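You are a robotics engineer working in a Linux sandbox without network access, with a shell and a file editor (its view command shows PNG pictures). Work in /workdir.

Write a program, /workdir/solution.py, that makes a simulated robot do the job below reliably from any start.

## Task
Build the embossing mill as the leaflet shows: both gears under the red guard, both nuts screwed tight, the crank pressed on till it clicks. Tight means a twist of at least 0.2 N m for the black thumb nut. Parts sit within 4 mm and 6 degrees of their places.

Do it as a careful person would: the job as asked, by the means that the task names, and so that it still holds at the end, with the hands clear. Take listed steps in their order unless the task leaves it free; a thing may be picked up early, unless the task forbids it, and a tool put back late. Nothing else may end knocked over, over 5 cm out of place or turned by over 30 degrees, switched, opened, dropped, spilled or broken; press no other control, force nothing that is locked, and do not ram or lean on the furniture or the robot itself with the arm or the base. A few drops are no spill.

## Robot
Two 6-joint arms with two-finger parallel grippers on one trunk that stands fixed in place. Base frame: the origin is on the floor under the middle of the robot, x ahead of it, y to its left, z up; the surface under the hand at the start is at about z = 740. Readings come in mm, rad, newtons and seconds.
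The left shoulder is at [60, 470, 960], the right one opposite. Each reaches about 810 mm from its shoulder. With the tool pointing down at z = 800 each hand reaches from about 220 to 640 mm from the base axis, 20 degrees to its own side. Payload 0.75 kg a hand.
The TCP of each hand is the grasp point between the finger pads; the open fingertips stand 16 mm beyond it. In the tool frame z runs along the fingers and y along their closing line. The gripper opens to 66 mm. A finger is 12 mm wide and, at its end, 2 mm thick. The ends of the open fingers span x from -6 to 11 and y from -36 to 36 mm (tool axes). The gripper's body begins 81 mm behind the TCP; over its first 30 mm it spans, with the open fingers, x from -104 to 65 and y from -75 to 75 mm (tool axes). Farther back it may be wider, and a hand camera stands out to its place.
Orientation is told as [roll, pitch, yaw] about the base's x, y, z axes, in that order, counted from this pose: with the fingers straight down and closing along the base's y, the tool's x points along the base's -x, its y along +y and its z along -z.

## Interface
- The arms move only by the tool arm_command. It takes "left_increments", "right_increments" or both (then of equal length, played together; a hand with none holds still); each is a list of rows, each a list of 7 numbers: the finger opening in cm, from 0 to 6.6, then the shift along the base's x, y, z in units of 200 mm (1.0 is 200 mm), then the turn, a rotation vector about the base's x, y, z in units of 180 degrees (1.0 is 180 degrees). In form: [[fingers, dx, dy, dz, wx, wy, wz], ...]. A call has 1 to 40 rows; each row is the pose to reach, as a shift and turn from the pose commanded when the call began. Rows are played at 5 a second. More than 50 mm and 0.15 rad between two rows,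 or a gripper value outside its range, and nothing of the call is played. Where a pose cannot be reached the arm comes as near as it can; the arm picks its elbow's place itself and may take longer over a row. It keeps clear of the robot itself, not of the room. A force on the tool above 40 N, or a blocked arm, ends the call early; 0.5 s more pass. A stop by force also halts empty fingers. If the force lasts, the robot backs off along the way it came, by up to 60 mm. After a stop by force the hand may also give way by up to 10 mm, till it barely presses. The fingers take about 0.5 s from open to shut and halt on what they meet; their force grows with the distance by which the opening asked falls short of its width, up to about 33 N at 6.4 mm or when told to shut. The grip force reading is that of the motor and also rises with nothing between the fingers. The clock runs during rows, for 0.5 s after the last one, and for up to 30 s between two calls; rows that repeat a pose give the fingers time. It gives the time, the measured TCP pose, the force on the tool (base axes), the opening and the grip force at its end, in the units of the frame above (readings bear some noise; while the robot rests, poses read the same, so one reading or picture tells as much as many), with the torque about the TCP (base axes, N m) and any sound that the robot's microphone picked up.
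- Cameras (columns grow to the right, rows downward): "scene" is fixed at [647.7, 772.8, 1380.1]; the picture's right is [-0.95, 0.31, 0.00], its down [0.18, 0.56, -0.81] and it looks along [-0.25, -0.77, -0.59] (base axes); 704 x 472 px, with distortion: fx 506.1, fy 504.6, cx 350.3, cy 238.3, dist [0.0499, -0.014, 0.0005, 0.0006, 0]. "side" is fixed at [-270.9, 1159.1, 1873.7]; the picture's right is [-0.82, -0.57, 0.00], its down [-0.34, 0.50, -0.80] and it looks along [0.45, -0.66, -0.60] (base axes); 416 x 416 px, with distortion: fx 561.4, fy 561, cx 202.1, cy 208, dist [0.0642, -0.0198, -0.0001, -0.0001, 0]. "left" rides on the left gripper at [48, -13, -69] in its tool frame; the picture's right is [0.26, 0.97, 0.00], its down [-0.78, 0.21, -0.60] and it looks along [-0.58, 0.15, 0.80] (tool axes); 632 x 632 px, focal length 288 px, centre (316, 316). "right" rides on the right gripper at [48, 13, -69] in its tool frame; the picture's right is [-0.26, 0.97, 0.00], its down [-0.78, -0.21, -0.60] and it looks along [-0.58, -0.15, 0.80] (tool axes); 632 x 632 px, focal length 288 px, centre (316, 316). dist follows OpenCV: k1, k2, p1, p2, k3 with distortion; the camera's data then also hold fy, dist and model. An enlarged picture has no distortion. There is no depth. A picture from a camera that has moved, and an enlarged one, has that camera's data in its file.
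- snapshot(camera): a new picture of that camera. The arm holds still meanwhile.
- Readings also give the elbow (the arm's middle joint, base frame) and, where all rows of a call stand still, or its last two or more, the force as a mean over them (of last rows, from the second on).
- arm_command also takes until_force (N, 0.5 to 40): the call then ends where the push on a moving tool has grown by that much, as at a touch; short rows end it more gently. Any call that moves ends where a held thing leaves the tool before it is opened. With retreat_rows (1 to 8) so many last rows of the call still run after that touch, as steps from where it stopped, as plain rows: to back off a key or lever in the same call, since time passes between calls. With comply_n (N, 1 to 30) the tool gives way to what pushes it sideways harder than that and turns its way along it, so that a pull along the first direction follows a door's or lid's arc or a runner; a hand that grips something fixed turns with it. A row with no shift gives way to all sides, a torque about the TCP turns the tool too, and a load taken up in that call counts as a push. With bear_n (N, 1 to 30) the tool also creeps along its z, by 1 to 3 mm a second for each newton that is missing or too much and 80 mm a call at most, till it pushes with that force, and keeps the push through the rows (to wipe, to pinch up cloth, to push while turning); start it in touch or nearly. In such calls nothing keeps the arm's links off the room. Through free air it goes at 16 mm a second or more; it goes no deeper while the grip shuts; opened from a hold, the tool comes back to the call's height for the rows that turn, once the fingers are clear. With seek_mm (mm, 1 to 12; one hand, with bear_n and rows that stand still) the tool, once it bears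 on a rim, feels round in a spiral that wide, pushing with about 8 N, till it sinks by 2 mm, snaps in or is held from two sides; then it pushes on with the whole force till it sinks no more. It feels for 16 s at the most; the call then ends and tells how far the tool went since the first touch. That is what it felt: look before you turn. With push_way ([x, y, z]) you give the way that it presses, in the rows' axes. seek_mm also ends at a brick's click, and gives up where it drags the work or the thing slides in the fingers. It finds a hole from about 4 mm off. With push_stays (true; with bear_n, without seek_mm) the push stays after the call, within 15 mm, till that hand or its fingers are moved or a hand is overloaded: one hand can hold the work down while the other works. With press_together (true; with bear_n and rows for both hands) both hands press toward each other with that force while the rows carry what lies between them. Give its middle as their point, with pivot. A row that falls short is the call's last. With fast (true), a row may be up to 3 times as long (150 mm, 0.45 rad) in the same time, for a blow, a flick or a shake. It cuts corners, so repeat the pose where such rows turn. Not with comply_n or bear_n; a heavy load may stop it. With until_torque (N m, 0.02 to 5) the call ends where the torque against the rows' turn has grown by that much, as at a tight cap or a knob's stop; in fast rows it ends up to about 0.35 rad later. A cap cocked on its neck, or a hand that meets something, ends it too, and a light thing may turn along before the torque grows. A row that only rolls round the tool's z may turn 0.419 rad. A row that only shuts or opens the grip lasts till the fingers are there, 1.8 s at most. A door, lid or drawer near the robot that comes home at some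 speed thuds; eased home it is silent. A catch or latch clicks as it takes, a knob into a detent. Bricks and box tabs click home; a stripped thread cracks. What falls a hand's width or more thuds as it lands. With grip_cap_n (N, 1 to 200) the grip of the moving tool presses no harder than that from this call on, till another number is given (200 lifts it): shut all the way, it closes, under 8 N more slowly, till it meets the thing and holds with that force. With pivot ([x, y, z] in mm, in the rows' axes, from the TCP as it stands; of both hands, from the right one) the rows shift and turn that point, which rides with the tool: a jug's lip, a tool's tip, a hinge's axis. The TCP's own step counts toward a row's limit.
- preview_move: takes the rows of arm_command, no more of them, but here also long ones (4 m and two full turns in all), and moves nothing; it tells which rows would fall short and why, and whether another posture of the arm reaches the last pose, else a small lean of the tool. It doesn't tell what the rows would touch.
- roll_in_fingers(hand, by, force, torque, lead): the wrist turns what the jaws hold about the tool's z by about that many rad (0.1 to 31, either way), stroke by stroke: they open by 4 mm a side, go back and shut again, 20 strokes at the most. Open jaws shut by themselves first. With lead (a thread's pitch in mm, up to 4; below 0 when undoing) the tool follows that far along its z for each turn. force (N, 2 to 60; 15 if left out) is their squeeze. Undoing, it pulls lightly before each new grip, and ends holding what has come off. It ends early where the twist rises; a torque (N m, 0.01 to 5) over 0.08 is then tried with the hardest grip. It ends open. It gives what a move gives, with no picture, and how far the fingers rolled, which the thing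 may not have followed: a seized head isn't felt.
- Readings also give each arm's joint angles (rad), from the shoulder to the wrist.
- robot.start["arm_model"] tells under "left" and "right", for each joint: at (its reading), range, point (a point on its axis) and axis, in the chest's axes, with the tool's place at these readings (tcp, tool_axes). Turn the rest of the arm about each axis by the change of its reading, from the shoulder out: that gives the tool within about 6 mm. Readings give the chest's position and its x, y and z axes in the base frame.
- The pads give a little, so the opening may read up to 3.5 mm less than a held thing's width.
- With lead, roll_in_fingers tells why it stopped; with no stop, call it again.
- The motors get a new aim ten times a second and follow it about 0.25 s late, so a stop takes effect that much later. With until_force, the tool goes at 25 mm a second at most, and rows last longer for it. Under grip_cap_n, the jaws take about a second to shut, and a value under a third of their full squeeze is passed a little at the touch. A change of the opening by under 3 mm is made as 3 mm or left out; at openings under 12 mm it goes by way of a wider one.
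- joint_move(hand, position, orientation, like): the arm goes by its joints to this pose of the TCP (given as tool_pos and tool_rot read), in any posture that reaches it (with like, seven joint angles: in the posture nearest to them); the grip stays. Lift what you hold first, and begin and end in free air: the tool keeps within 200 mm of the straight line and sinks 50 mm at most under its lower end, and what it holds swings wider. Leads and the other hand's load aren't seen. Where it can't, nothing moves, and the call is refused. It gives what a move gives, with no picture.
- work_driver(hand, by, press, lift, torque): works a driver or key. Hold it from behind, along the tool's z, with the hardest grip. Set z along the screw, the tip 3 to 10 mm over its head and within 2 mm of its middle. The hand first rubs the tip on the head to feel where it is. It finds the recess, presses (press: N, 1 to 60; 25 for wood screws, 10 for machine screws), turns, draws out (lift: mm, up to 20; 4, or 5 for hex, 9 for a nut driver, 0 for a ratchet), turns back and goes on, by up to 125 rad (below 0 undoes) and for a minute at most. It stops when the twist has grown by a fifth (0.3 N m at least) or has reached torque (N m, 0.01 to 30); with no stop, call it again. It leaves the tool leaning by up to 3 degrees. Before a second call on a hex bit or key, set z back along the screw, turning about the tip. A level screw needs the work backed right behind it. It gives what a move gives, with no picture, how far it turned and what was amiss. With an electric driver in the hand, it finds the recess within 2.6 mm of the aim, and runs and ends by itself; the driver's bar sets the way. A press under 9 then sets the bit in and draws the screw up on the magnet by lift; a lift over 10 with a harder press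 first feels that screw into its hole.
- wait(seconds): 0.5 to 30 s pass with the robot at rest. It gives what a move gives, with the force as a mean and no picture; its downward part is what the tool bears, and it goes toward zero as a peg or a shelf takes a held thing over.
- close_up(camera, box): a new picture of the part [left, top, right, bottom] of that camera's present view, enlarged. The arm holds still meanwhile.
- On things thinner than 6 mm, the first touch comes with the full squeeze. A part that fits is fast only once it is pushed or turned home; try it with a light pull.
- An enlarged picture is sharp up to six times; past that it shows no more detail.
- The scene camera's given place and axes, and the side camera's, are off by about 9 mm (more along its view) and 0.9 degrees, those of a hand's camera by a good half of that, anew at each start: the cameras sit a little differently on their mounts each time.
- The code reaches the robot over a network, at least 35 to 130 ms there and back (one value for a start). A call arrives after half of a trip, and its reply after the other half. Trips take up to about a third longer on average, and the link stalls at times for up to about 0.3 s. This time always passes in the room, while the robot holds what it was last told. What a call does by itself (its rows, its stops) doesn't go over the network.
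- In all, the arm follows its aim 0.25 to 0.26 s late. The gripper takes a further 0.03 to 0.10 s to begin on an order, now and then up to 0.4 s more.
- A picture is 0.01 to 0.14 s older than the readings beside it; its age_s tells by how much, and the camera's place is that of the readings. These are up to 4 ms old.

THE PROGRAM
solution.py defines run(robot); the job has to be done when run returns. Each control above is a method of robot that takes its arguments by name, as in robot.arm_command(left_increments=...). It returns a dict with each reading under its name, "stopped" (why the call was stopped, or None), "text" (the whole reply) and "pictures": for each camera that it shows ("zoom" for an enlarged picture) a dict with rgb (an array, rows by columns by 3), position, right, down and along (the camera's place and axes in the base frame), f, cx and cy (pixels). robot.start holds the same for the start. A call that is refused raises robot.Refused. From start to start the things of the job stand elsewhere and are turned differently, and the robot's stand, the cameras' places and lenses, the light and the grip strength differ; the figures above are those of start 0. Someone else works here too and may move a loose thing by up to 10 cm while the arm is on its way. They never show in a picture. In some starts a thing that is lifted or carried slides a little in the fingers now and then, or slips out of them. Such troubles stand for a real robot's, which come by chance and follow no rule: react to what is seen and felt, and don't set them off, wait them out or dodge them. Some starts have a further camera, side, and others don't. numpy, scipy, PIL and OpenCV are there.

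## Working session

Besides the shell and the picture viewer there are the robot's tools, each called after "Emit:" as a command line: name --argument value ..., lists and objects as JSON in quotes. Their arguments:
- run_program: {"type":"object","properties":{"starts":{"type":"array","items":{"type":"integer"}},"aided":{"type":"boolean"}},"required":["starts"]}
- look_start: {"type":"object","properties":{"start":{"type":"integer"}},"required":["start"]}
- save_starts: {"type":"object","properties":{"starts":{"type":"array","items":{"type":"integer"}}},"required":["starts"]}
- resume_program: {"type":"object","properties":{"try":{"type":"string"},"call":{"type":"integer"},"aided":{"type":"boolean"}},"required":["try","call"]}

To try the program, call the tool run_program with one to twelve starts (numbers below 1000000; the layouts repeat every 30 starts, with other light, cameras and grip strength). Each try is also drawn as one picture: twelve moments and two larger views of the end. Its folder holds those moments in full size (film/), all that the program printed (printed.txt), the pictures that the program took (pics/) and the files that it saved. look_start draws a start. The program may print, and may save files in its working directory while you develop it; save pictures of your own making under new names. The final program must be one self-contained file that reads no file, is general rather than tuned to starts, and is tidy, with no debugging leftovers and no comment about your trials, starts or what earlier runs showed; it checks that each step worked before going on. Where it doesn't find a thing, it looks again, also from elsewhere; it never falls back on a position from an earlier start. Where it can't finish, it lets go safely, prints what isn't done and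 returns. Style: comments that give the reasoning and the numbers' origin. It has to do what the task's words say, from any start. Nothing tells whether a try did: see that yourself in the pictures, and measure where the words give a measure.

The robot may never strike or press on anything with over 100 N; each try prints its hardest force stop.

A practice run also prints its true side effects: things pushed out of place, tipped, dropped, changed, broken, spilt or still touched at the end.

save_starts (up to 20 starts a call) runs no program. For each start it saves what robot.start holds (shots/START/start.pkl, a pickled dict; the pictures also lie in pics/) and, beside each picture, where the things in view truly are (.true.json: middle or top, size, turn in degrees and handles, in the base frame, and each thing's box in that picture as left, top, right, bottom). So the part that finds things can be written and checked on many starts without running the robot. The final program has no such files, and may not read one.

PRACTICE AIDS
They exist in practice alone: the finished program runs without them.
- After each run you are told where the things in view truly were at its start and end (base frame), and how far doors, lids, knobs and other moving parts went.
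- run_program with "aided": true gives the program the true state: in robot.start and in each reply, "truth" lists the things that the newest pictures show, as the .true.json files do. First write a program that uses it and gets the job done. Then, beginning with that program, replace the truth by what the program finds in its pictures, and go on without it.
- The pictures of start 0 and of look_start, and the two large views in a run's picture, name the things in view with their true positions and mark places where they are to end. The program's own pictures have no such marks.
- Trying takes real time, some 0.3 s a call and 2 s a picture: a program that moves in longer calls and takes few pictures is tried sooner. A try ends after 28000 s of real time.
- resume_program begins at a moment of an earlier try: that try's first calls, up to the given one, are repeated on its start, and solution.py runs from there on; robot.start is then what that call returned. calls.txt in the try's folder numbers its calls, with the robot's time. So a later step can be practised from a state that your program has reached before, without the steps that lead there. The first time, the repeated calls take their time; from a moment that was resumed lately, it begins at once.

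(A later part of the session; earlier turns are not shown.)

Emit:
run_program --starts '[274,276,277,278,279,281,285,291,292,295]'

```text
start 274: the program ran to its end; ended at 1437 s after 949 calls; force stops 0; side effects: none; picture: runs/044_start274/film.png
truly, at the start (base frame, mm): mill base middle [470.0, -26.0, 798.0], turned -65.0 degrees; bronze bearing middle [432.0, 142.0, 755.0], turned -48.0 degrees; bronze bearing middle [513.0, 125.0, 752.0], turned 146.0 degrees; black spacer bearing middle [387.0, 188.0, 750.0], turned 50.0 degrees; black spacer bearing middle [528.0, 402.0, 760.0], turned -47.0 degrees; white top bearing middle [466.0, 248.0, 757.0], turned -37.0 degrees; white top bearing middle [543.0, 316.0, 757.0], turned -55.0 degrees; plain steel roller middle [456.0, -251.0, 769.0], turned 179.0 degrees; engraved brass roller middle [523.0, -261.0, 769.0], turned 179.0 degrees; top plate middle [611.0, -244.0, 760.0], turned -91.0 degrees; feed table middle [727.0, 284.0, 760.0], turned 11.0 degrees; feed table middle [580.0, 235.0, 778.0], turned -83.0 degrees; gear guard middle [687.0, 214.0, 754.0], turned 155.0 degrees; black thumb nut middle [465.0, 375.0, 755.0], turned 130.0 degrees; black thumb nut middle [490.0, 191.0, 755.0], turned -48.0 degrees; crank middle [608.0, -374.0, 758.0], turned -1.0 degrees
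truly, at the end (base frame, mm): mill base middle [320.0, 30.0, 798.0], turned -87.0 degrees; bronze bearing middle [323.0, -24.0, 783.0], turned 93.0 degrees; bronze bearing middle [318.0, 65.0, 783.0], turned 93.0 degrees; black spacer bearing middle [318.0, 65.0, 805.0], turned 93.0 degrees; black spacer bearing middle [323.0, -23.0, 805.0], turned -87.0 degrees; white top bearing middle [318.0, 65.0, 830.0], turned -87.0 degrees; white top bearing middle [323.0, -24.0, 830.0], turned -87.0 degrees; plain steel roller middle [320.0, 27.0, 790.0], turned 3.0 degrees; engraved brass roller middle [320.0, 18.0, 821.0], turned -177.0 degrees; top plate middle [320.0, 20.0, 844.0], turned -87.0 degrees; feed table middle [270.0, 18.0, 775.0], turned 93.0 degrees; feed table middle [370.0, 23.0, 775.0], turned -87.0 degrees; gear guard middle [317.0, 87.0, 794.0], turned -87.0 degrees; black thumb nut middle [300.0, 63.0, 855.0], turned 101.0 degrees; black thumb nut middle [341.0, -23.0, 855.0], turned 37.0 degrees; crank middle [325.0, -66.0, 797.0], turned 4.0 degrees
The embossing mill is built.

start 276: the program ran to its end; ended at 1385 s after 895 calls; force stops 1, the hardest at 40 N; side effects: none; picture: runs/044_start276/film.png
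truly, at the start (base frame, mm): mill base middle [605.0, -41.0, 798.0], turned 99.0 degrees; bronze bearing middle [424.0, 162.0, 755.0], turned -40.0 degrees; bronze bearing middle [521.0, 150.0, 755.0], turned 103.0 degrees; black spacer bearing middle [457.0, 263.0, 763.0], turned 128.0 degrees; black spacer bearing middle [635.0, 116.0, 750.0], turned 87.0 degrees; white top bearing middle [322.0, 132.0, 749.0], turned -117.0 degrees; white top bearing middle [561.0, 212.0, 757.0], turned 176.0 degrees; plain steel roller middle [437.0, -302.0, 769.0], turned -170.0 degrees; engraved brass roller middle [504.0, -299.0, 769.0], turned -170.0 degrees; top plate middle [587.0, -265.0, 760.0], turned -80.0 degrees; feed table middle [719.0, 272.0, 760.0], turned -154.0 degrees; feed table middle [584.0, 270.0, 778.0], turned 176.0 degrees; gear guard middle [625.0, 197.0, 797.0], turned -27.0 degrees; black thumb nut middle [439.0, 328.0, 755.0], turned -80.0 degrees; black thumb nut middle [544.0, 386.0, 755.0], turned -16.0 degrees; crank middle [609.0, -394.0, 758.0], turned 10.0 degrees
truly, at the end (base frame, mm): mill base middle [294.0, 40.0, 798.0], turned -78.0 degrees; bronze bearing middle [288.0, 73.0, 783.0], turned -78.0 degrees; bronze bearing middle [305.0, -13.0, 783.0], turned 102.0 degrees; black spacer bearing middle [305.0, -13.0, 805.0], turned 102.0 degrees; black spacer bearing middle [288.0, 74.0, 805.0], turned 102.0 degrees; white top bearing middle [305.0, -13.0, 830.0], turned -78.0 degrees; white top bearing middle [288.0, 74.0, 830.0], turned -78.0 degrees; plain steel roller middle [295.0, 36.0, 790.0], turned 12.0 degrees; engraved brass roller middle [297.0, 29.0, 821.0], turned -169.0 degrees; top plate middle [297.0, 30.0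, 844.0], turned -78.0 degrees; feed table middle [247.0, 20.0, 775.0], turned 102.0 degrees; feed table middle [345.0, 41.0, 775.0], turned 102.0 degrees; gear guard middle [283.0, 96.0, 794.0], turned -78.0 degrees; black thumb nut middle [270.0, 70.0, 855.0], turned -63.0 degrees; black thumb nut middle [323.0, -9.0, 855.0], turned 34.0 degrees; crank middle [315.0, -55.0, 797.0], turned 12.0 degrees
The embossing mill is built.

start 277: the program ran to its end; ended at 1447 s after 890 calls; force stops 1, the hardest at 40 N; side effects: none; picture: runs/044_start277/film.png
truly, at the start (base frame, mm): mill base middle [554.0, 9.0, 798.0], turned 146.0 degrees; bronze bearing middle [316.0, 127.0, 747.0], turned 70.0 degrees; bronze bearing middle [542.0, 323.0, 755.0], turned -77.0 degrees; black spacer bearing middle [461.0, 186.0, 763.0], turned 142.0 degrees; black spacer bearing middle [552.0, 404.0, 760.0], turned 37.0 degrees; white top bearing middle [482.0, 311.0, 757.0], turned 3.0 degrees; white top bearing middle [571.0, 193.0, 757.0], turned -179.0 degrees; plain steel roller middle [467.0, -241.0, 769.0], turned 173.0 degrees; engraved brass roller middle [532.0, -259.0, 769.0], turned 173.0 degrees; top plate middle [621.0, -251.0, 760.0], turned -98.0 degrees; feed table middle [725.0, 364.0, 755.0], turned 81.0 degrees; feed table middle [677.0, 295.0, 778.0], turned 173.0 degrees; gear guard middle [640.0, 169.0, 797.0], turned -88.0 degrees; black thumb nut middle [483.0, 386.0, 755.0], turned -141.0 degrees; black thumb nut middle [591.0, 348.0, 755.0], turned 19.0 degrees; crank middle [603.0, -381.0, 758.0], turned -7.0 degrees
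truly, at the end (base frame, mm): mill base middle [332.0, 40.0, 798.0], turned -88.0 degrees; bronze bearing middle [334.0, -14.0, 783.0], turned -89.0 degrees; bronze bearing middle [332.0, 74.0, 783.0], turned -89.0 degrees; black spacer bearing middle [332.0, 75.0, 805.0], turned 92.0 degrees; black spacer bearing middle [334.0, -14.0, 805.0], turned -89.0 degrees; white top bearing middle [334.0, -14.0, 830.0], turned 91.0 degrees; white top bearing middle [332.0, 75.0, 830.0], turned -88.0 degrees; plain steel roller middle [332.0, 36.0, 790.0], turned 1.0 degrees; engraved brass roller middle [333.0, 28.0, 821.0], turned -179.0 degrees; top plate middle [333.0, 30.0, 844.0], turned -88.0 degrees; feed table middle [283.0, 29.0, 775.0], turned -88.0 degrees; feed table middle [383.0, 32.0, 775.0], turned -88.0 degrees; gear guard middle [331.0, 96.0, 794.0], turned -88.0 degrees; black thumb nut middle [352.0, -13.0, 855.0], turned -80.0 degrees; black thumb nut middle [313.0, 74.0, 855.0], turned -43.0 degrees; crank middle [336.0, -57.0, 797.0], turned 2.0 degrees
The embossing mill is built.

start 278: the program ran to its end; ended at 1310 s after 854 calls; force stops 0; side effects: none; picture: runs/044_start278/film.png
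truly, at the start (base frame, mm): mill base middle [406.0, 3.0, 798.0], turned 57.0 degrees; bronze bearing middle [305.0, 250.0, 747.0], turned 41.0 degrees; bronze bearing middle [478.0, 209.0, 755.0], turned -173.0 degrees; black spacer bearing middle [389.0, 275.0, 763.0], turned -82.0 degrees; black spacer bearing middle [532.0, 209.0, 763.0], turned 1.0 degrees; white top bearing middle [298.0, 138.0, 749.0], turned -93.0 degrees; white top bearing middle [447.0, 139.0, 757.0], turned -137.0 degrees; plain steel roller middle [401.0, -286.0, 769.0], turned -179.0 degrees; engraved brass roller middle [468.0, -293.0, 769.0], turned -179.0 degrees; top plate middle [555.0, -272.0, 760.0], turned -89.0 degrees; feed table middle [546.0, 439.0, 755.0], turned 10.0 degrees; feed table middle [518.0, 308.0, 778.0], turned -75.0 degrees; gear guard middle [592.0, 217.0, 765.0], turned 105.0 degrees; black thumb nut middle [411.0, 382.0, 755.0], turned -70.0 degrees; black thumb nut middle [473.0, 388.0, 755.0], turned -113.0 degrees; crank middle [557.0, -403.0, 758.0], turned 1.0 degrees
truly, at the end (base frame, mm): mill base middle [307.0, 2.0, 798.0], turned -85.0 degrees; bronze bearing middle [304.0, 36.0, 783.0], turned 95.0 degrees; bronze bearing middle [312.0, -53.0, 783.0], turned 95.0 degrees; black spacer bearing middle [304.0, 36.0, 805.0], turned -85.0 degrees; black spacer bearing middle [312.0, -53.0, 805.0], turned 95.0 degrees; white top bearing middle [304.0, 36.0, 830.0], turned -85.0 degrees; white top bearing middle [312.0, -53.0, 830.0], turned -85.0 degrees; plain steel roller middle [307.0, -2.0, 790.0], turned -175.0 degrees; engraved brass roller middle [308.0, -10.0, 821.0], turned -175.0 degrees; top plate middle [308.0, -8.0, 844.0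], turned -85.0 degrees; feed table middle [258.0, -13.0, 775.0], turned 96.0 degrees; feed table middle [358.0, -4.0, 775.0], turned 95.0 degrees; gear guard middle [302.0, 58.0, 794.0], turned -84.0 degrees; black thumb nut middle [286.0, 34.0, 855.0], turned -107.0 degrees; black thumb nut middle [330.0, -51.0, 855.0], turned -48.0 degrees; crank middle [314.0, -95.0, 797.0], turned -175.0 degrees
The embossing mill is built.

start 279: the program ran to its end; ended at 1610 s after 1034 calls; force stops 0; side effects: none; picture: runs/044_start279/film.png
truly, at the start (base frame, mm): mill base middle [528.0, -142.0, 798.0], turned 73.0 degrees; bronze bearing middle [429.0, 53.0, 755.0], turned -21.0 degrees; bronze bearing middle [610.0, 121.0, 755.0], turned -155.0 degrees; black spacer bearing middle [392.0, 267.0, 763.0], turned 23.0 degrees; black spacer bearing middle [479.0, 119.0, 763.0], turned 11.0 degrees; white top bearing middle [388.0, 169.0, 757.0], turned 153.0 degrees; white top bearing middle [507.0, 166.0, 757.0], turned 125.0 degrees; plain steel roller middle [406.0, -399.0, 769.0], turned -173.0 degrees; engraved brass roller middle [474.0, -400.0, 769.0], turned -173.0 degrees; top plate middle [558.0, -370.0, 760.0], turned -83.0 degrees; feed table middle [680.0, 233.0, 760.0], turned -22.0 degrees; feed table middle [499.0, 304.0, 770.0], turned 175.0 degrees; gear guard middle [570.0, 106.0, 797.0], turned 176.0 degrees; black thumb nut middle [308.0, 167.0, 747.0], turned -174.0 degrees; black thumb nut middle [508.0, 64.0, 755.0], turned 172.0 degrees; crank middle [573.0, -500.0, 758.0], turned 7.0 degrees
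truly, at the end (base frame, mm): mill base middle [274.0, 21.0, 798.0], turned -84.0 degrees; bronze bearing middle [280.0, -33.0, 783.0], turned 96.0 degrees; bronze bearing middle [270.0, 54.0, 783.0], turned 96.0 degrees; black spacer bearing middle [270.0, 55.0, 805.0], turned 96.0 degrees; black spacer bearing middle [280.0, -33.0, 805.0], turned 96.0 degrees; white top bearing middle [270.0, 55.0, 830.0], turned -84.0 degrees; white top bearing middle [280.0, -33.0, 830.0], turned 96.0 degrees; plain steel roller middle [274.0, 17.0, 790.0], turned -174.0 degrees; engraved brass roller middle [275.0, 9.0, 821.0], turned 6.0 degrees; top plate middle [275.0, 11.0, 844.0], turned -84.0 degrees; feed table middle [225.0, 5.0, 775.0], turned 96.0 degrees; feed table middle [325.0, 17.0, 775.0], turned 96.0 degrees; gear guard middle [267.0, 77.0, 794.0], turned -83.0 degrees; black thumb nut middle [297.0, -31.0, 855.0], turned -45.0 degrees; black thumb nut middle [252.0, 53.0, 855.0], turned -177.0 degrees; crank middle [285.0, -76.0, 797.0], turned 7.0 degrees
The embossing mill is built.

start 281: the program ran to its end; ended at 1462 s after 963 calls; force stops 0; side effects: none; picture: runs/044_start281/film.png
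truly, at the start (base frame, mm): mill base middle [553.0, -4.0, 798.0], turned -108.0 degrees; bronze bearing middle [322.0, 133.0, 747.0], turned -94.0 degrees; bronze bearing middle [552.0, 156.0, 755.0], turned -127.0 degrees; black spacer bearing middle [450.0, 127.0, 760.0], turned -23.0 degrees; black spacer bearing middle [575.0, 343.0, 763.0], turned -124.0 degrees; white top bearing middle [435.0, 251.0, 757.0], turned 69.0 degrees; white top bearing middle [563.0, 415.0, 750.0], turned -55.0 degrees; plain steel roller middle [464.0, -258.0, 769.0], turned 172.0 degrees; engraved brass roller middle [529.0, -277.0, 769.0], turned 172.0 degrees; top plate middle [619.0, -270.0, 760.0], turned -98.0 degrees; feed table middle [673.0, 375.0, 778.0], turned 66.0 degrees; feed table middle [603.0, 246.0, 778.0], turned -163.0 degrees; gear guard middle [707.0, 235.0, 749.0], turned -109.0 degrees; black thumb nut middle [440.0, 206.0, 755.0], turned 105.0 degrees; black thumb nut middle [531.0, 240.0, 755.0], turned -81.0 degrees; crank middle [599.0, -400.0, 758.0], turned -8.0 degrees
truly, at the end (base frame, mm): mill base middle [316.0, 49.0, 798.0], turned -85.0 degrees; bronze bearing middle [321.0, -4.0, 783.0], turned -84.0 degrees; bronze bearing middle [313.0, 83.0, 783.0], turned -85.0 degrees; black spacer bearing middle [313.0, 83.0, 805.0], turned 95.0 degrees; black spacer bearing middle [321.0, -4.0, 805.0], turned -85.0 degrees; white top bearing middle [321.0, -4.0, 830.0], turned 95.0 degrees; white top bearing middle [313.0, 83.0, 830.0], turned -85.0 degrees; plain steel roller middle [316.0, 45.0, 790.0], turned 5.0 degrees; top plate middle [317.0, 40.0, 844.0], turned -84.0 degrees; feed table middle [366.0, 44.0, 775.0], turned 95.0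 degrees; feed table middle [267.0, 34.0, 775.0], turned 95.0 degrees; gear guard middle [310.0, 105.0, 794.0], turned -85.0 degrees; black thumb nut middle [339.0, -3.0, 855.0], turned 170.0 degrees; black thumb nut middle [294.0, 81.0, 855.0], turned -103.0 degrees; crank middle [322.0, -48.0, 797.0], turned -175.0 degrees; mill roller board middle [552.0, -311.0, 756.0], turned -98.0 degrees
The embossing mill is built.

start 285: the program ran to its end; ended at 1433 s after 922 calls; force stops 0; side effects: none; picture: runs/044_start285/film.png
truly, at the start (base frame, mm): mill base middle [549.0, -29.0, 798.0], turned -171.0 degrees; bronze bearing middle [362.0, 237.0, 747.0], turned -130.0 degrees; bronze bearing middle [517.0, 158.0, 755.0], turned -53.0 degrees; black spacer bearing middle [426.0, 142.0, 763.0], turned -64.0 degrees; black spacer bearing middle [491.0, 214.0, 763.0], turned -112.0 degrees; white top bearing middle [369.0, 166.0, 749.0], turned -114.0 degrees; white top bearing middle [523.0, 312.0, 757.0], turned 46.0 degrees; plain steel roller middle [426.0, -236.0, 769.0], turned 170.0 degrees; engraved brass roller middle [490.0, -257.0, 769.0], turned 170.0 degrees; top plate middle [580.0, -253.0, 760.0], turned -100.0 degrees; feed table middle [591.0, 155.0, 778.0], turned 42.0 degrees; feed table middle [632.0, 255.0, 778.0], turned -90.0 degrees; gear guard middle [563.0, 279.0, 797.0], turned -2.0 degrees; black thumb nut middle [422.0, 200.0, 755.0], turned 155.0 degrees; black thumb nut middle [668.0, 353.0, 755.0], turned -98.0 degrees; crank middle [556.0, -382.0, 758.0], turned -10.0 degrees
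truly, at the end (base frame, mm): mill base middle [316.0, 32.0, 798.0], turned -92.0 degrees; bronze bearing middle [314.0, -22.0, 783.0], turned -92.0 degrees; bronze bearing middle [317.0, 67.0, 783.0], turned 88.0 degrees; black spacer bearing middle [317.0, 67.0, 805.0], turned -92.0 degrees; black spacer bearing middle [314.0, -21.0, 805.0], turned -92.0 degrees; white top bearing middle [314.0, -22.0, 830.0], turned -92.0 degrees; white top bearing middle [317.0, 67.0, 830.0], turned 88.0 degrees; plain steel roller middle [316.0, 29.0, 790.0], turned -2.0 degrees; engraved brass roller middle [315.0, 20.0, 821.0], turned -2.0 degrees; top plate middle [315.0, 22.0, 844.0], turned -91.0 degrees; feed table middle [265.0, 24.0, 775.0], turned 88.0 degrees; feed table middle [365.0, 21.0, 775.0], turned 89.0 degrees; gear guard middle [317.0, 89.0, 794.0], turned -92.0 degrees; black thumb nut middle [332.0, -22.0, 855.0], turned -111.0 degrees; black thumb nut middle [299.0, 67.0, 855.0], turned -13.0 degrees; crank middle [313.0, -64.0, 797.0], turned 2.0 degrees
The embossing mill is built.

start 291: the program ran to its end; ended at 1466 s after 944 calls; force stops 0; side effects: none; picture: runs/044_start291/film.png
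truly, at the start (base frame, mm): mill base middle [576.0, -84.0, 798.0], turned 82.0 degrees; bronze bearing middle [469.0, 182.0, 755.0], turned 94.0 degrees; bronze bearing middle [575.0, 230.0, 755.0], turned 132.0 degrees; black spacer bearing middle [427.0, 243.0, 763.0], turned 6.0 degrees; black spacer bearing middle [508.0, 234.0, 763.0], turned 61.0 degrees; white top bearing middle [363.0, 134.0, 749.0], turned 81.0 degrees; white top bearing middle [519.0, 153.0, 757.0], turned 12.0 degrees; plain steel roller middle [426.0, -284.0, 769.0], turned 176.0 degrees; engraved brass roller middle [493.0, -298.0, 769.0], turned 176.0 degrees; top plate middle [581.0, -286.0, 760.0], turned -94.0 degrees; feed table middle [598.0, 302.0, 778.0], turned -76.0 degrees; feed table middle [640.0, 195.0, 778.0], turned -100.0 degrees; gear guard middle [646.0, 74.0, 797.0], turned -110.0 degrees; black thumb nut middle [295.0, 151.0, 747.0], turned -61.0 degrees; black thumb nut middle [540.0, 347.0, 755.0], turned -177.0 degrees; crank middle [570.0, -417.0, 758.0], turned -4.0 degrees
truly, at the end (base frame, mm): mill base middle [294.0, 26.0, 798.0], turned -90.0 degrees; bronze bearing middle [294.0, -28.0, 783.0], turned 90.0 degrees; bronze bearing middle [294.0, 61.0, 783.0], turned -90.0 degrees; black spacer bearing middle [294.0, 61.0, 805.0], turned 90.0 degrees; black spacer bearing middle [294.0, -27.0, 805.0], turned 90.0 degrees; white top bearing middle [294.0, -28.0, 830.0], turned 90.0 degrees; white top bearing middle [294.0, 61.0, 830.0], turned -90.0 degrees; plain steel roller middle [294.0, 23.0, 790.0], turned 0.0 degrees; engraved brass roller middle [294.0, 14.0, 821.0], turned 0.0 degrees; top plate middle [295.0, 17.0, 844.0], turned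 -90.0 degrees; feed table middle [344.0, 17.0, 775.0], turned 90.0 degrees; feed table middle [244.0, 16.0, 775.0], turned -90.0 degrees; gear guard middle [293.0, 83.0, 794.0], turned -90.0 degrees; black thumb nut middle [312.0, -27.0, 855.0], turned 21.0 degrees; black thumb nut middle [276.0, 60.0, 855.0], turned -173.0 degrees; crank middle [294.0, -71.0, 797.0], turned 1.0 degrees
The embossing mill is built.

start 292: the program ran to its end; ended at 1462 s after 985 calls; force stops 1, the hardest at 40 N; side effects: none; picture: runs/044_start292/film.png
truly, at the start (base frame, mm): mill base middle [549.0, 9.0, 798.0], turned -104.0 degrees; bronze bearing middle [436.0, 253.0, 755.0], turned -38.0 degrees; bronze bearing middle [675.0, 194.0, 753.0], turned 85.0 degrees; black spacer bearing middle [327.0, 143.0, 755.0], turned 12.0 degrees; black spacer bearing middle [516.0, 301.0, 763.0], turned 61.0 degrees; white top bearing middle [471.0, 339.0, 757.0], turned 166.0 degrees; white top bearing middle [573.0, 257.0, 757.0], turned -179.0 degrees; plain steel roller middle [449.0, -262.0, 769.0], turned 167.0 degrees; engraved brass roller middle [512.0, -286.0, 769.0], turned 167.0 degrees; top plate middle [602.0, -287.0, 760.0], turned -103.0 degrees; feed table middle [724.0, 296.0, 755.0], turned -77.0 degrees; feed table middle [580.0, 191.0, 778.0], turned -156.0 degrees; gear guard middle [501.0, 232.0, 797.0], turned -65.0 degrees; black thumb nut middle [278.0, 148.0, 747.0], turned 104.0 degrees; black thumb nut middle [525.0, 350.0, 755.0], turned -97.0 degrees; crank middle [571.0, -414.0, 758.0], turned -13.0 degrees
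truly, at the end (base frame, mm): mill base middle [326.0, 14.0, 798.0], turned -88.0 degrees; bronze bearing middle [328.0, -41.0, 783.0], turned 92.0 degrees; bronze bearing middle [325.0, 48.0, 783.0], turned 92.0 degrees; black spacer bearing middle [325.0, 48.0, 805.0], turned 92.0 degrees; black spacer bearing middle [328.0, -41.0, 805.0], turned 92.0 degrees; white top bearing middle [325.0, 48.0, 830.0], turned -88.0 degrees; white top bearing middle [328.0, -41.0, 830.0], turned -88.0 degrees; top plate middle [327.0, 3.0, 844.0], turned -88.0 degrees; feed table middle [277.0, 1.0, 775.0], turned 92.0 degrees; feed table middle [376.0, 5.0, 775.0], turned -88.0 degrees; gear guard middle [324.0, 70.0, 794.0], turned -87.0 degrees; black thumb nut middle [307.0, 47.0, 855.0], turned 99.0 degrees; black thumb nut middle [346.0, -40.0, 855.0], turned -8.0 degrees; crank middle [330.0, -83.0, 797.0], turned 3.0 degrees; mill roller board middle [532.0, -322.0, 756.0], turned -103.0 degrees; mill bearing board middle [540.0, 266.0, 751.0], turned -90.0 degrees
The embossing mill is built.

start 295: the program ran to its end; ended at 1464 s after 933 calls; force stops 0; side effects: none; picture: runs/044_start295/film.png
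truly, at the start (base frame, mm): mill base middle [465.0, -42.0, 798.0], turned -59.0 degrees; bronze bearing middle [424.0, 104.0, 755.0], turned -102.0 degrees; bronze bearing middle [495.0, 169.0, 755.0], turned -175.0 degrees; black spacer bearing middle [298.0, 118.0, 755.0], turned 22.0 degrees; black spacer bearing middle [613.0, 80.0, 760.0], turned 152.0 degrees; white top bearing middle [445.0, 245.0, 757.0], turned -90.0 degrees; white top bearing middle [510.0, 245.0, 757.0], turned -90.0 degrees; plain steel roller middle [457.0, -273.0, 769.0], turned 160.0 degrees; engraved brass roller middle [517.0, -305.0, 769.0], turned 159.0 degrees; top plate middle [605.0, -318.0, 760.0], turned -111.0 degrees; feed table middle [712.0, 284.0, 760.0], turned -28.0 degrees; feed table middle [564.0, 238.0, 778.0], turned 100.0 degrees; gear guard middle [563.0, 156.0, 797.0], turned 40.0 degrees; black thumb nut middle [470.0, 293.0, 755.0], turned -174.0 degrees; black thumb nut middle [514.0, 355.0, 749.0], turned 85.0 degrees; crank middle [558.0, -440.0, 758.0], turned -21.0 degrees
truly, at the end (base frame, mm): mill base middle [318.0, 17.0, 798.0], turned -86.0 degrees; bronze bearing middle [316.0, 52.0, 783.0], turned -86.0 degrees; bronze bearing middle [322.0, -37.0, 783.0], turned -86.0 degrees; black spacer bearing middle [322.0, -37.0, 805.0], turned -86.0 degrees; black spacer bearing middle [316.0, 52.0, 805.0], turned -86.0 degrees; white top bearing middle [322.0, -37.0, 830.0], turned -86.0 degrees; white top bearing middle [316.0, 52.0, 830.0], turned -86.0 degrees; plain steel roller middle [318.0, 13.0, 790.0], turned 4.0 degrees; engraved brass roller middle [319.0, 5.0, 821.0], turned 4.0 degrees; top plate middle [319.0, 7.0, 844.0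], turned -86.0 degrees; feed table middle [269.0, 3.0, 775.0], turned 94.0 degrees; feed table middle [369.0, 11.0, 775.0], turned -86.0 degrees; gear guard middle [314.0, 74.0, 794.0], turned -86.0 degrees; black thumb nut middle [340.0, -35.0, 855.0], turned -79.0 degrees; black thumb nut middle [298.0, 50.0, 855.0], turned 44.0 degrees; crank middle [326.0, -79.0, 797.0], turned 4.0 degrees
The embossing mill is built.
```

```bash
cd /workdir; for r in runs/044_*; do echo "== $r $(tail -1 $r/log.txt)"; grep -E "SETBACK|SAID|FIT |EXC" $r/log.txt | grep -v "torque grew\|since the first touch\|heard: snap $" | cut -c1-150; grep -E "TWISTS" $r/log.txt | awk '{print "   twist", $3, $(NF-1), $NF}' | tr '\n' ' '; echo snaps $(grep -c "heard: snap" $r/log.txt); done
```

```text
== runs/044_start274 949 END 1436.8 cpu 237 
165     SAID arm_command stopped in row 4 (left hand): the held thing left the tool; the commanded pose is now the measured one 
165 SETBACK the arm was stopped on its way  @fill>bring>fit>__init__>travel
423     SAID arm_command stopped in row 5 (right hand): the held thing left the tool; the commanded pose is now the measured one 
423 SETBACK it slipped out of the fingers  @fill>bring>pick>see_held
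646 SETBACK it is not where it was  @fill>bring>pick>check_place
   twist 0.44 40.0 45.0]    twist 0.71 41.0 45.0] snaps 1
== runs/044_start276 895 END 1385.2 cpu 197 
144     SAID arm_command stopped in row 11 (right hand): the force on the tool passed its limit at 40 N (the readings are from after the stop); the co
244 SETBACK it is not where it was  @fill>bring>pick>check_place
761 SETBACK it is not where it was  @fill>bring>pick>check_place
   twist 0.54 39.0 48.0]    twist 0.68 44.0 40.0] snaps 1
== runs/044_start277 890 END 1446.5 cpu 235 
163     SAID arm_command stopped in row 7 (right hand): the force on the tool passed its limit at 40 N (the readings are from after the stop); the com
665 SETBACK it is not where it was  @fill>bring>pick>check_place
677 SETBACK it is not where it was  @fill>bring>pick>check_place
   twist 0.53 41.0 48.0]    twist 0.23 40.0 44.0] snaps 1
== runs/044_start278 854 END 1310.4 cpu 193 
497 SETBACK the nut is not on its stud  @fill>bring>fit>screw>screw>regrip
   twist 0.59 46.0 45.0]    twist 0.46 46.0 40.0] snaps 1
== runs/044_start279 1034 END 1609.9 cpu 215 
163     SAID arm_command stopped in row 23 (right hand): the held thing left the tool; the commanded pose is now the measured one 
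186     SAID arm_command stopped in row 27 (right hand): the held thing left the tool; the commanded pose is now the measured one 
294 SETBACK it is not where it was  @fill>bring>put_down>check_place
846     SAID arm_command left hand out of reach, approached as far as the arm can: row 7 (row 7: the arm would meet the robot's body; short by 4.0 mm 
862     SAID arm_command left hand out of reach, approached as far as the arm can: row 4 (row 4: the arm would meet the robot's body; short by 4.0 mm 
878     SAID arm_command left hand out of reach, approached as far as the arm can: row 2 (row 2: the arm would meet the robot's body; short by 4.0 mm 
880     SAID arm_command left hand out of reach, approached as far as the arm can: row 5 (row 5: the arm would meet the robot's body; short by 4.0 mm 
882     SAID arm_command left hand out of reach, approached as far as the arm can: row 2 (row 2: the arm would meet the robot's body; short by 9.0 mm 
884     SAID arm_command left hand out of reach, approached as far as the arm can: row 1 (row 1: the arm would meet the robot's body; short by 23.0 mm
886     SAID arm_command left hand out of reach, approached as far as the arm can: row 1 (row 1: the arm would meet the robot's body; short by 23.0 mm
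894 FIT the base is not where it was 
895 SETBACK the base is not where it was  @fill>bring>fit>insert>tip_in>poise>measure>check_base
904 SETBACK it is not where it was  @take_stock>free_hand>set_aside>put_down>check_place
   twist 0.55 41.0 44.0]    twist 0.21 42.0 43.0] snaps 1
== runs/044_start281 963 END 1462.2 cpu 206 
880 SETBACK something is in the fingers' way  @fill>bring>pick>close_on
   twist 0.65 46.0 38.0]    twist 0.55 39.0 47.0] snaps 1
== runs/044_start285 922 END 1433.0 cpu 319 
568 SETBACK it is not where it was  @fill>bring>shove>find_again
639 SETBACK no grip reaches the part  @fill>bring>choose_step
   twist 0.16 43.0 42.0]    twist 0.43 42.0 51.0] snaps 1
== runs/044_start291 944 END 1465.8 cpu 217 
747     SAID arm_command left hand out of reach, approached as far as the arm can: row 3 (row 3: the arm would meet the robot's body; short by 5.0 mm 
749     SAID arm_command left hand out of reach, approached as far as the arm can: row 1 (row 1: the arm would meet the robot's body; short by 12.0 mm
765     SAID arm_command left hand out of reach, approached as far as the arm can: row 4 (row 4: the arm would meet the robot's body; short by 3.0 mm 
767     SAID arm_command left hand out of reach, approached as far as the arm can: row 1 (row 1: the arm would meet the robot's body; short by 13.0 mm
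769     SAID arm_command left hand out of reach, approached as far as the arm can: row 1 (row 1: the arm would meet the robot's body; short by 13.0 mm
771     SAID arm_command left hand out of reach, approached as far as the arm can: row 1 (row 1: the arm would meet the robot's body; short by 13.0 mm
773     SAID arm_command left hand out of reach, approached as far as the arm can: row 1 (row 1: the arm would meet the robot's body; short by 13.0 mm
788     SAID arm_command left hand out of reach, approached as far as the arm can: row 3 (row 3: the arm would meet the robot's body; short by 3.0 mm 
790     SAID arm_command left hand out of reach, approached as far as the arm can: row 1 (row 1: the arm would meet the robot's body; short by 15.0 mm
792     SAID arm_command left hand out of reach, approached as far as the arm can: row 4 (row 4: the arm would meet the robot's body; short by 4.0 mm 
810 FIT it does not show in the fingers 
811 SETBACK it does not show in the fingers  @fill>bring>fit>insert>tip_in>hook>measure
819 SETBACK it is not where it was  @take_stock>free_hand>set_aside>put_down>check_place
   twist 0.41 39.0 46.0]    twist 0.26 44.0 44.0] snaps 1
== runs/044_start292 985 END 1461.5 cpu 262 
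169     SAID arm_command stopped in row 10 (right hand): the force on the tool passed its limit at 40 N (the readings are from after the stop); the co
205 SETBACK it is not where it was  @fill>bring>pick>check_place
343 SETBACK no grip reaches the part  @fill>bring>choose_step
632 SETBACK the nut is not on its stud  @fill>bring>fit>screw>screw>regrip
633     SAID joint_move stopped (left hand): the held thing left the tool; the commanded pose is now the measured one 
   twist 0.55 43.0 45.0]    twist 0.37 44.0 46.0] snaps 1
== runs/044_start295 933 END 1464.4 cpu 223 
205 SETBACK there is no room for the fingers  @fill>bring>pick
214     SAID arm_command stopped in row 6 (left hand): the held thing left the tool; the commanded pose is now the measured one 
214 SETBACK it slipped out of the fingers  @fill>bring>pick>see_held
235     SAID arm_command stopped in row 5 (left hand): the held thing left the tool; the commanded pose is now the measured one 
235 SETBACK the arm was stopped on its way  @fill>bring>fit>__init__>travel
294 SETBACK the fingers did not close on it  @fill>bring>pick>close_on
299 SETBACK it is not where it was  @fill>bring>pick>check_place
   twist 0.64 37.0 49.0]    twist 0.61 44.0 45.0] snaps 1
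```

View /workdir/runs/044_start292/film.png

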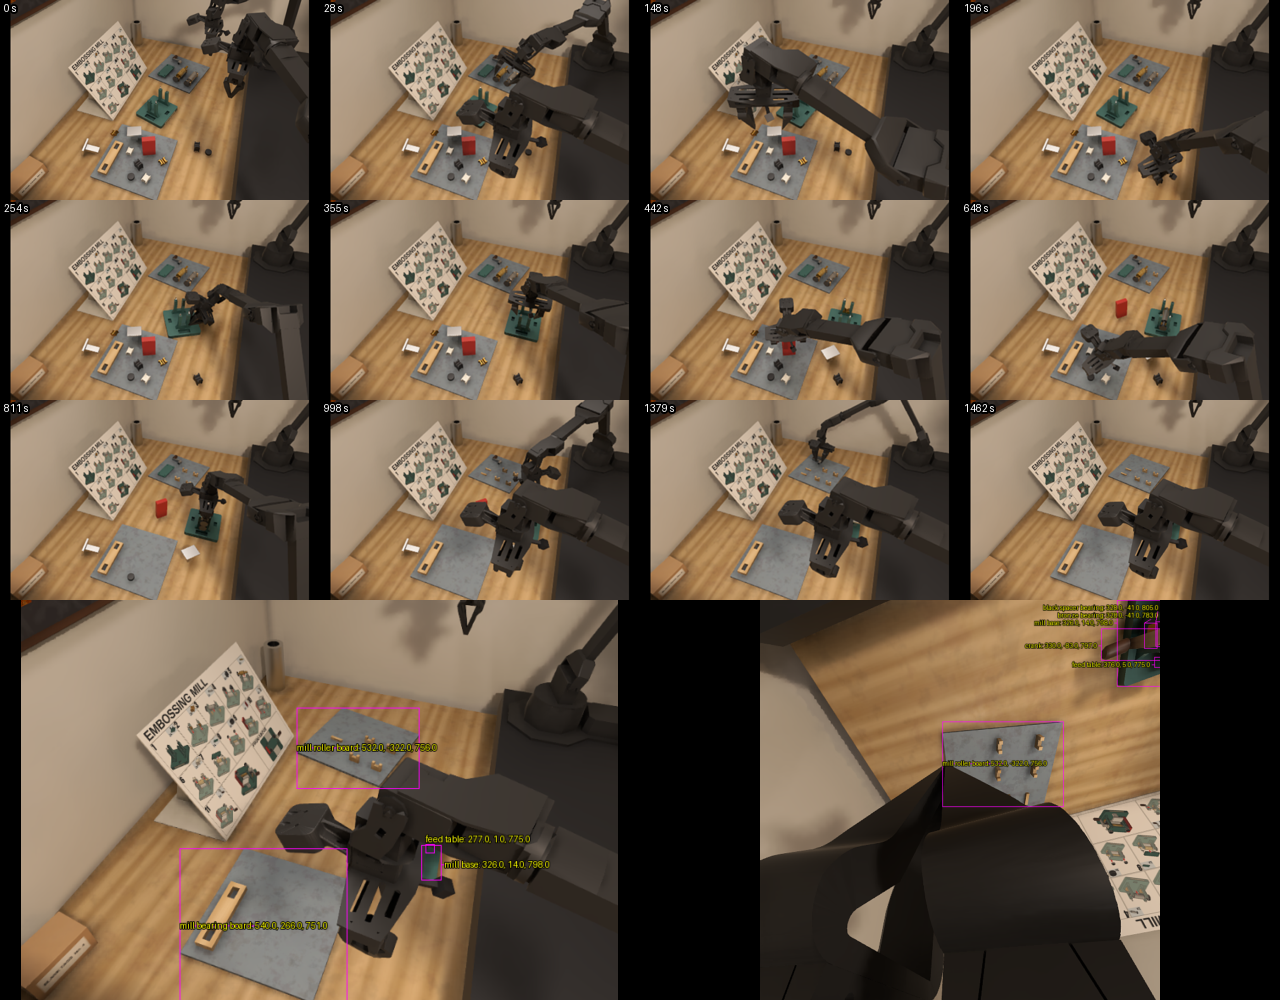

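```bash
cd /workdir && awk '$1>=728 && $1<=850' runs/044_start291/log.txt | grep -v "flip\|local\|settle\| held \|corner" | cut -c1-200 | sed 's/left hand out of reach, approached as far as the arm can//' | head -90; grep -E "PLACE|FIXT" runs/044_start291/log.txt runs/044_start279/log.txt | cut -c1-60,200-400
```

```text
730 base 0.87 222 #286
731 see table 0.65 140 [ 0.7  0.2 -0.5] [ 0.1 -1.5  0.1] [344.8  19.4 744.3] #287
731 SITS [-0.2  0.7  0.0] 1.53 
731 CHECKPOINT table 1173.6 cpu 194 MB 285 
731 PLAN table 3.38 left True [639.4 198.1 770.0] [  0.0 -50.0   4.8] 
732 travel [-3.2 -0.3 -0.8] [ -2.9  11.5 -23.9   0.4   8.5   1.7]  
733 see table 0.83 105 [-0.4  1.5  4.9] [ 0.1  0.7 -0.1] [639.3 199.0 744.9] #288
735 see table 0.83 104 [0.0 0.6 1.2] [ 0.1 -0.3  0.0] [639.4 199.6 746.2] #289
737 gap 57.3 58.0 
740 travel [1.1 1.7 0.2] [ 2.9  2.4 -3.3  0.3 -2.2  0.9]  
742 base 0.68 153 #292
742 room 0.09 10.96 
742 side [ 1.0  0.0 -0.0] inf inf 
744   LEANED [-5.8  3.6  0.0] over entry 7.17 left 19.07 [14.1  8.6 -0.3] [-0.3  9.1 -3.5] 
746   HOOK [-7.0  3.3  0.0] over entry -0.51 left 11.39 [13.4 10.0  0.1] [-0.1  6.8 -2.3] 
746      low [-7.3 -3.7 -4.1] 
747     SAID arm_command : row 3 (row 3: the arm would meet the robot's body; short by 5.0 mm and 0.0 rad) 
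748   HOOK [-6.3  2.6  0.0] over entry -0.84 left 11.06 [13.7  9.6  0.4] [-0.2 -5.9  8.5] 
748      low [-6.6 -3.1 -4.3] 
749     SAID arm_command : row 1 (row 1: the arm would meet the robot's body; short by 12.0 mm and 0.035 rad) 
750   HOOK [-6.2  2.5  0.0] over entry -1.0 left 10.9 [14.7  9.7  0.3] [-1.7 -8.4  9.4] 
750      low [-6.5 -3.1 -4.6] 
752   TIPPED [-5.7  2.6  0.0] over entry -1.4 left 10.5 [ 6.6  2.8 -0.8] [-1.4 -0.2 10.7] 
754   LEANED [-18.7   6.0   0.0] over entry 1.52 left 13.42 [11.7 12.2  0.4] [-1.4  6.7 -2.2] 
756   LEANED [-14.6   6.8   0.0] over entry 2.29 left 14.19 [13.3 12.7 -0.4] [ 0.1 -3.0 -2.6] 
758   LEANED [-8.9  0.9  0.0] over entry 3.79 left 15.69 [ 9.3 10.3  0.2] [-1.1  4.2 -3.0] 
760   LEANED [-9.1  3.5  0.0] over entry 6.06 left 17.96 [11.6  9.9  0.7] [-1.1  6.9 -2.7] 
762   LEANED [-7.3  3.7  0.0] over entry 6.24 left 18.14 [12.8 10.4  0.1] [-0.3 -0.5 -3.0] 
764   HOOK [-5.1  4.7  0.0] over entry -0.13 left 11.77 [13.2 10.0  0.2] [-0.9  6.5 -2.8] 
764      low [-5.4 -5.1 -3.7] 
765     SAID arm_command : row 4 (row 4: the arm would meet the robot's body; short by 3.0 mm and 0.0 rad) 
766   HOOK [-4.8  4.0  0.0] over entry -0.42 left 11.48 [13.3  9.7  0.6] [ 0.7 -0.3  6.3] 
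766      low [-5.1 -4.6 -3.9] 
767     SAID arm_command : row 1 (row 1: the arm would meet the robot's body; short by 13.0 mm and 0.035 rad) 
768   HOOK [-5.0  3.9  0.0] over entry -0.44 left 11.46 [13.4  9.8  0.5] [1.8 1.3 6.3] 
768      low [-5.2 -4.5 -3.9] 
769     SAID arm_command : row 1 (row 1: the arm would meet the robot's body; short by 13.0 mm and 0.035 rad) 
770   HOOK [-5.1  3.8  0.0] over entry -0.5 left 11.4 [13.4  9.9  0.5] [-1.0  0.7  6.2] 
770      low [-5.3 -4.3 -4.0] 
771     SAID arm_command : row 1 (row 1: the arm would meet the robot's body; short by 13.0 mm and 0.035 rad) 
772   HOOK [-5.1  3.6  0.0] over entry -0.57 left 11.33 [13.4  9.9  0.5] [0.2 1.4 7.1] 
772      low [-5.4 -4.1 -4.1] 
773     SAID arm_command : row 1 (row 1: the arm would meet the robot's body; short by 13.0 mm and 0.035 rad) 
775   TIPPED [-5.4  4.2  0.0] over entry -1.39 left 10.51 [ 8.6  3.2 -1.1] [-0.6 -4.3 10.3] 
777   LEANED [-17.1   7.1   0.0] over entry 1.69 left 13.59 [11.5 12.1  0.4] [-0.4 -1.3 -2.3] 
779   LEANED [-15.8   5.4   0.0] over entry 1.92 left 13.82 [12.8 12.3 -0.0] [ 0.7 -3.2 -2.2] 
781   LEANED [-12.3   5.6   0.0] over entry 6.25 left 18.15 [12.8 11.7 -0.0] [ 1.7 -7.1 -1.2] 
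783   LEANED [-13.3   5.4   0.0] over entry 3.82 left 15.72 [12.9 12.0 -0.1] [ 0.8 -2.4 -4.0] 
785   LEANED [-13.0   3.4   0.0] over entry 3.22 left 15.12 [12.8 12.2 -0.2] [-0.2 -2.4 -3.8] 
787   HOOK [-11.7   4.0   0.0] over entry 0.05 left 11.95 [12.9 11.6 -0.0] [-1.6  4.0 -0.5] 
787      low [-12.1  -4.5  -3.8] 
788     SAID arm_command : row 3 (row 3: the arm would meet the robot's body; short by 3.0 mm and 0.0 rad) 
789   HOOK [-13.5   4.2   0.0] over entry 0.27 left 12.17 [13.3 12.4 -0.4] [-1.0  8.9  7.6] 
789      low [-14.0  -4.5  -3.7] 
790     SAID arm_command : row 1 (row 1: the arm would meet the robot's body; short by 15.0 mm and 0.07 rad) 
791   HOOK [-14.3   4.3   0.0] over entry 0.47 left 12.37 [13.4 12.8 -0.4] [-1.6  9.1  8.6] 
791      low [-14.8  -4.7  -3.6] 
792     SAID arm_command : row 4 (row 4: the arm would meet the robot's body; short by 4.0 mm and 0.0 rad) 
793   HOOK [-34.7  12.1   0.0] over entry -1.08 left 10.82 [22.6 18.4 -1.4] [-6.9  8.8 11.9] 
793      low [-35.9 -13.1  -7.2] 
795   TIPPED [-35.5 -12.8   0.0] over entry -13.23 left -1.33 [-4.1  9.1 -1.2] [-11.2   2.7  13.5] 
798 base 0.61 127 #347
798   LEANED [-51.6  -2.5   0.0] over entry -8.59 left 3.31 [ 9.6 20.7  0.4] [-7.6  2.6 -0.8] 
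800   LEANED [-63.2  13.4   0.0] over entry 3.18 left 15.08 [13.5 24.5  2.9] [-6.3 15.5  3.5] 
802   LEANED [-57.7  13.8   0.0] over entry 2.9 left 14.8 [11.6 21.5  1.9] [-1.8  4.3  9.4] 
804   LEANED [-56.1  14.6   0.0] over entry 2.68 left 14.58 [12.1 21.2  1.0] [-2.6  2.8 12.5] 
806   LEANED [-50.1  14.4   0.0] over entry 2.74 left 14.64 [11.9 20.1  0.4] [-0.2 -6.8 10.9] 
808   HOOK [-45.1  15.6   0.0] over entry 0.58 left 12.48 [12.5 19.5 -0.5] [-1.7  6.9 10.5] 
808      low [-46.0 -16.1  -4.7] 
810 FIT it does not show in the fingers 
811 SETBACK it does not show in the fingers  @fill>bring>fit>insert>tip_in>hook>measure
813 travel [ -3.6  12.5 -10.8] [ 20.1 -23.9 -10.8  -7.2 -20.0  11.5]  
819 see table 0.08 133 [-0.1  1.7  1.1] [-7.5  4.1 -3.9] [314.1 243.3 744.9] #360
819 SETBACK it is not where it was  @take_stock>free_hand>set_aside>put_down>check_place
822 travel [-2.8  4.3 -6.8] [ 12.6 -13.0  -9.2  -8.3 -11.1  14.3]  
826 SURVEY 3 0 ['table'] cpu 202
827 travel [ 0.4  6.2 -4.6] [  9.2  -8.3  -7.0  -7.2 -10.5  10.4]  
829 SURVEY 4 1 [] cpu 205
829 FOUND 
829 PLAN table 5.2 left False [320.8 231.9 753.6] [310.0 250.0 740.0] 
830 travel [-2.1  1.7 -2.6] [ 7.4 -7.0 -4.8 -8.6 -6.0  8.1]  
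831 see table 0.63 170 [-0.1  0.5  0.9] [ 0.5  0.1 -0.1] [327.5 204.4 746.1] #361
833 see table 0.74 139 [-0.0  0.1 -0.0] [ 0.0 -0.0 -0.0] [327.5 204.5 746.0] #362
835 gap 57.3 58.0 
838 travel [0.2 1.3 0.0] [ 1.9 -3.1  1.6  2.4 -6.1 -4.5]  
844 see table 0.72 153 [-0.1 -1.5 -0.6] [-1.5 -1.4  0.3] [310.9 247.6 737.7] #365
844 PLAN table 1.87 left True [310.1 248.5 767.7] [  0.0 -50.0   4.8] 
845 travel [-0.1  1.4  0.1] [ 2.1  3.2 -3.5  2.2  0.6 -3.7]  
846 see table 0.73 140 [-0.4  1.4  0.1] [ 2.3  2.1 -0.2] [310.5 249.0 737.8] #366
848 see table 0.68 158 [ 0.3 -0.4  0.7] [-0.4 -0.7  0.1] [310.8 248.5 738.4] #367
runs/044_start291/log.txt:122 FIXTURES [ 381.2 -447.7  641.9725.0 -271.0  751.0 -271.0  751.0  153.0  725.0  153.0] [306.0  26.0  -1.5] 
runs/044_start291/log.txt:152 PLACE [579.7 -68.9  82.2] 1273
runs/044_start291/log.txt:171 PLACE [449.5 -71.1  42.4] 822.
runs/044_start291/log.txt:186 PLACE [381.5 -17.3   1.1] 490.
runs/044_start291/log.txt:199 PLACE [338.4 -74.6 -24.0] 356.
runs/044_start291/log.txt:214 PLACE [ 292.4 -143.5  -61.7] 2
runs/044_start291/log.txt:229 PLACE [294.6 -73.8 -78.7] 138.
runs/044_start291/log.txt:242 PLACE [286.0   5.2 -82.5] 66.1
runs/044_start291/log.txt:253 PLACE [294.4  17.8 -89.4] 24.6
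runs/044_start279/log.txt:95 FIXTURES [365.0 299.0 365.0  3973.0 -285.0  699.0 -285.0  699.0  139.0  673.0  139.0] [298.0  26.0  -1.5] 
runs/044_start279/log.txt:95 PLACE [ 536.9 -128.4   72.7] 11
runs/044_start279/log.txt:114 PLACE [ 427.3 -126.9   22.6] 7
runs/044_start279/log.txt:125 PLACE [ 401.8 -153.5   16.5] 6
runs/044_start279/log.txt:140 PLACE [394.7 -80.1 -12.6] 518.
runs/044_start279/log.txt:157 PLACE [ 320.3 -196.7  -74.0] 2
runs/044_start279/log.txt:168 PLACE [ 313.1 -185.6  -76.4] 2
runs/044_start279/log.txt:180 PLACE [ 315.7 -185.5  -77.5] 2
runs/044_start279/log.txt:191 PLACE [ 311.1 -165.9  -78.3] 2
runs/044_start279/log.txt:205 PLACE [ 283.6 -129.4  -68.4] 2
runs/044_start279/log.txt:216 PLACE [ 266.1 -118.3  -74.9] 2
runs/044_start279/log.txt:231 PLACE [262.2 -47.6 -80.4] 162.
runs/044_start279/log.txt:244 PLACE [270.5   5.1 -88.2] 76.4
runs/044_start279/log.txt:255 PLACE [279.9  14.2 -83.6] 64.2
```

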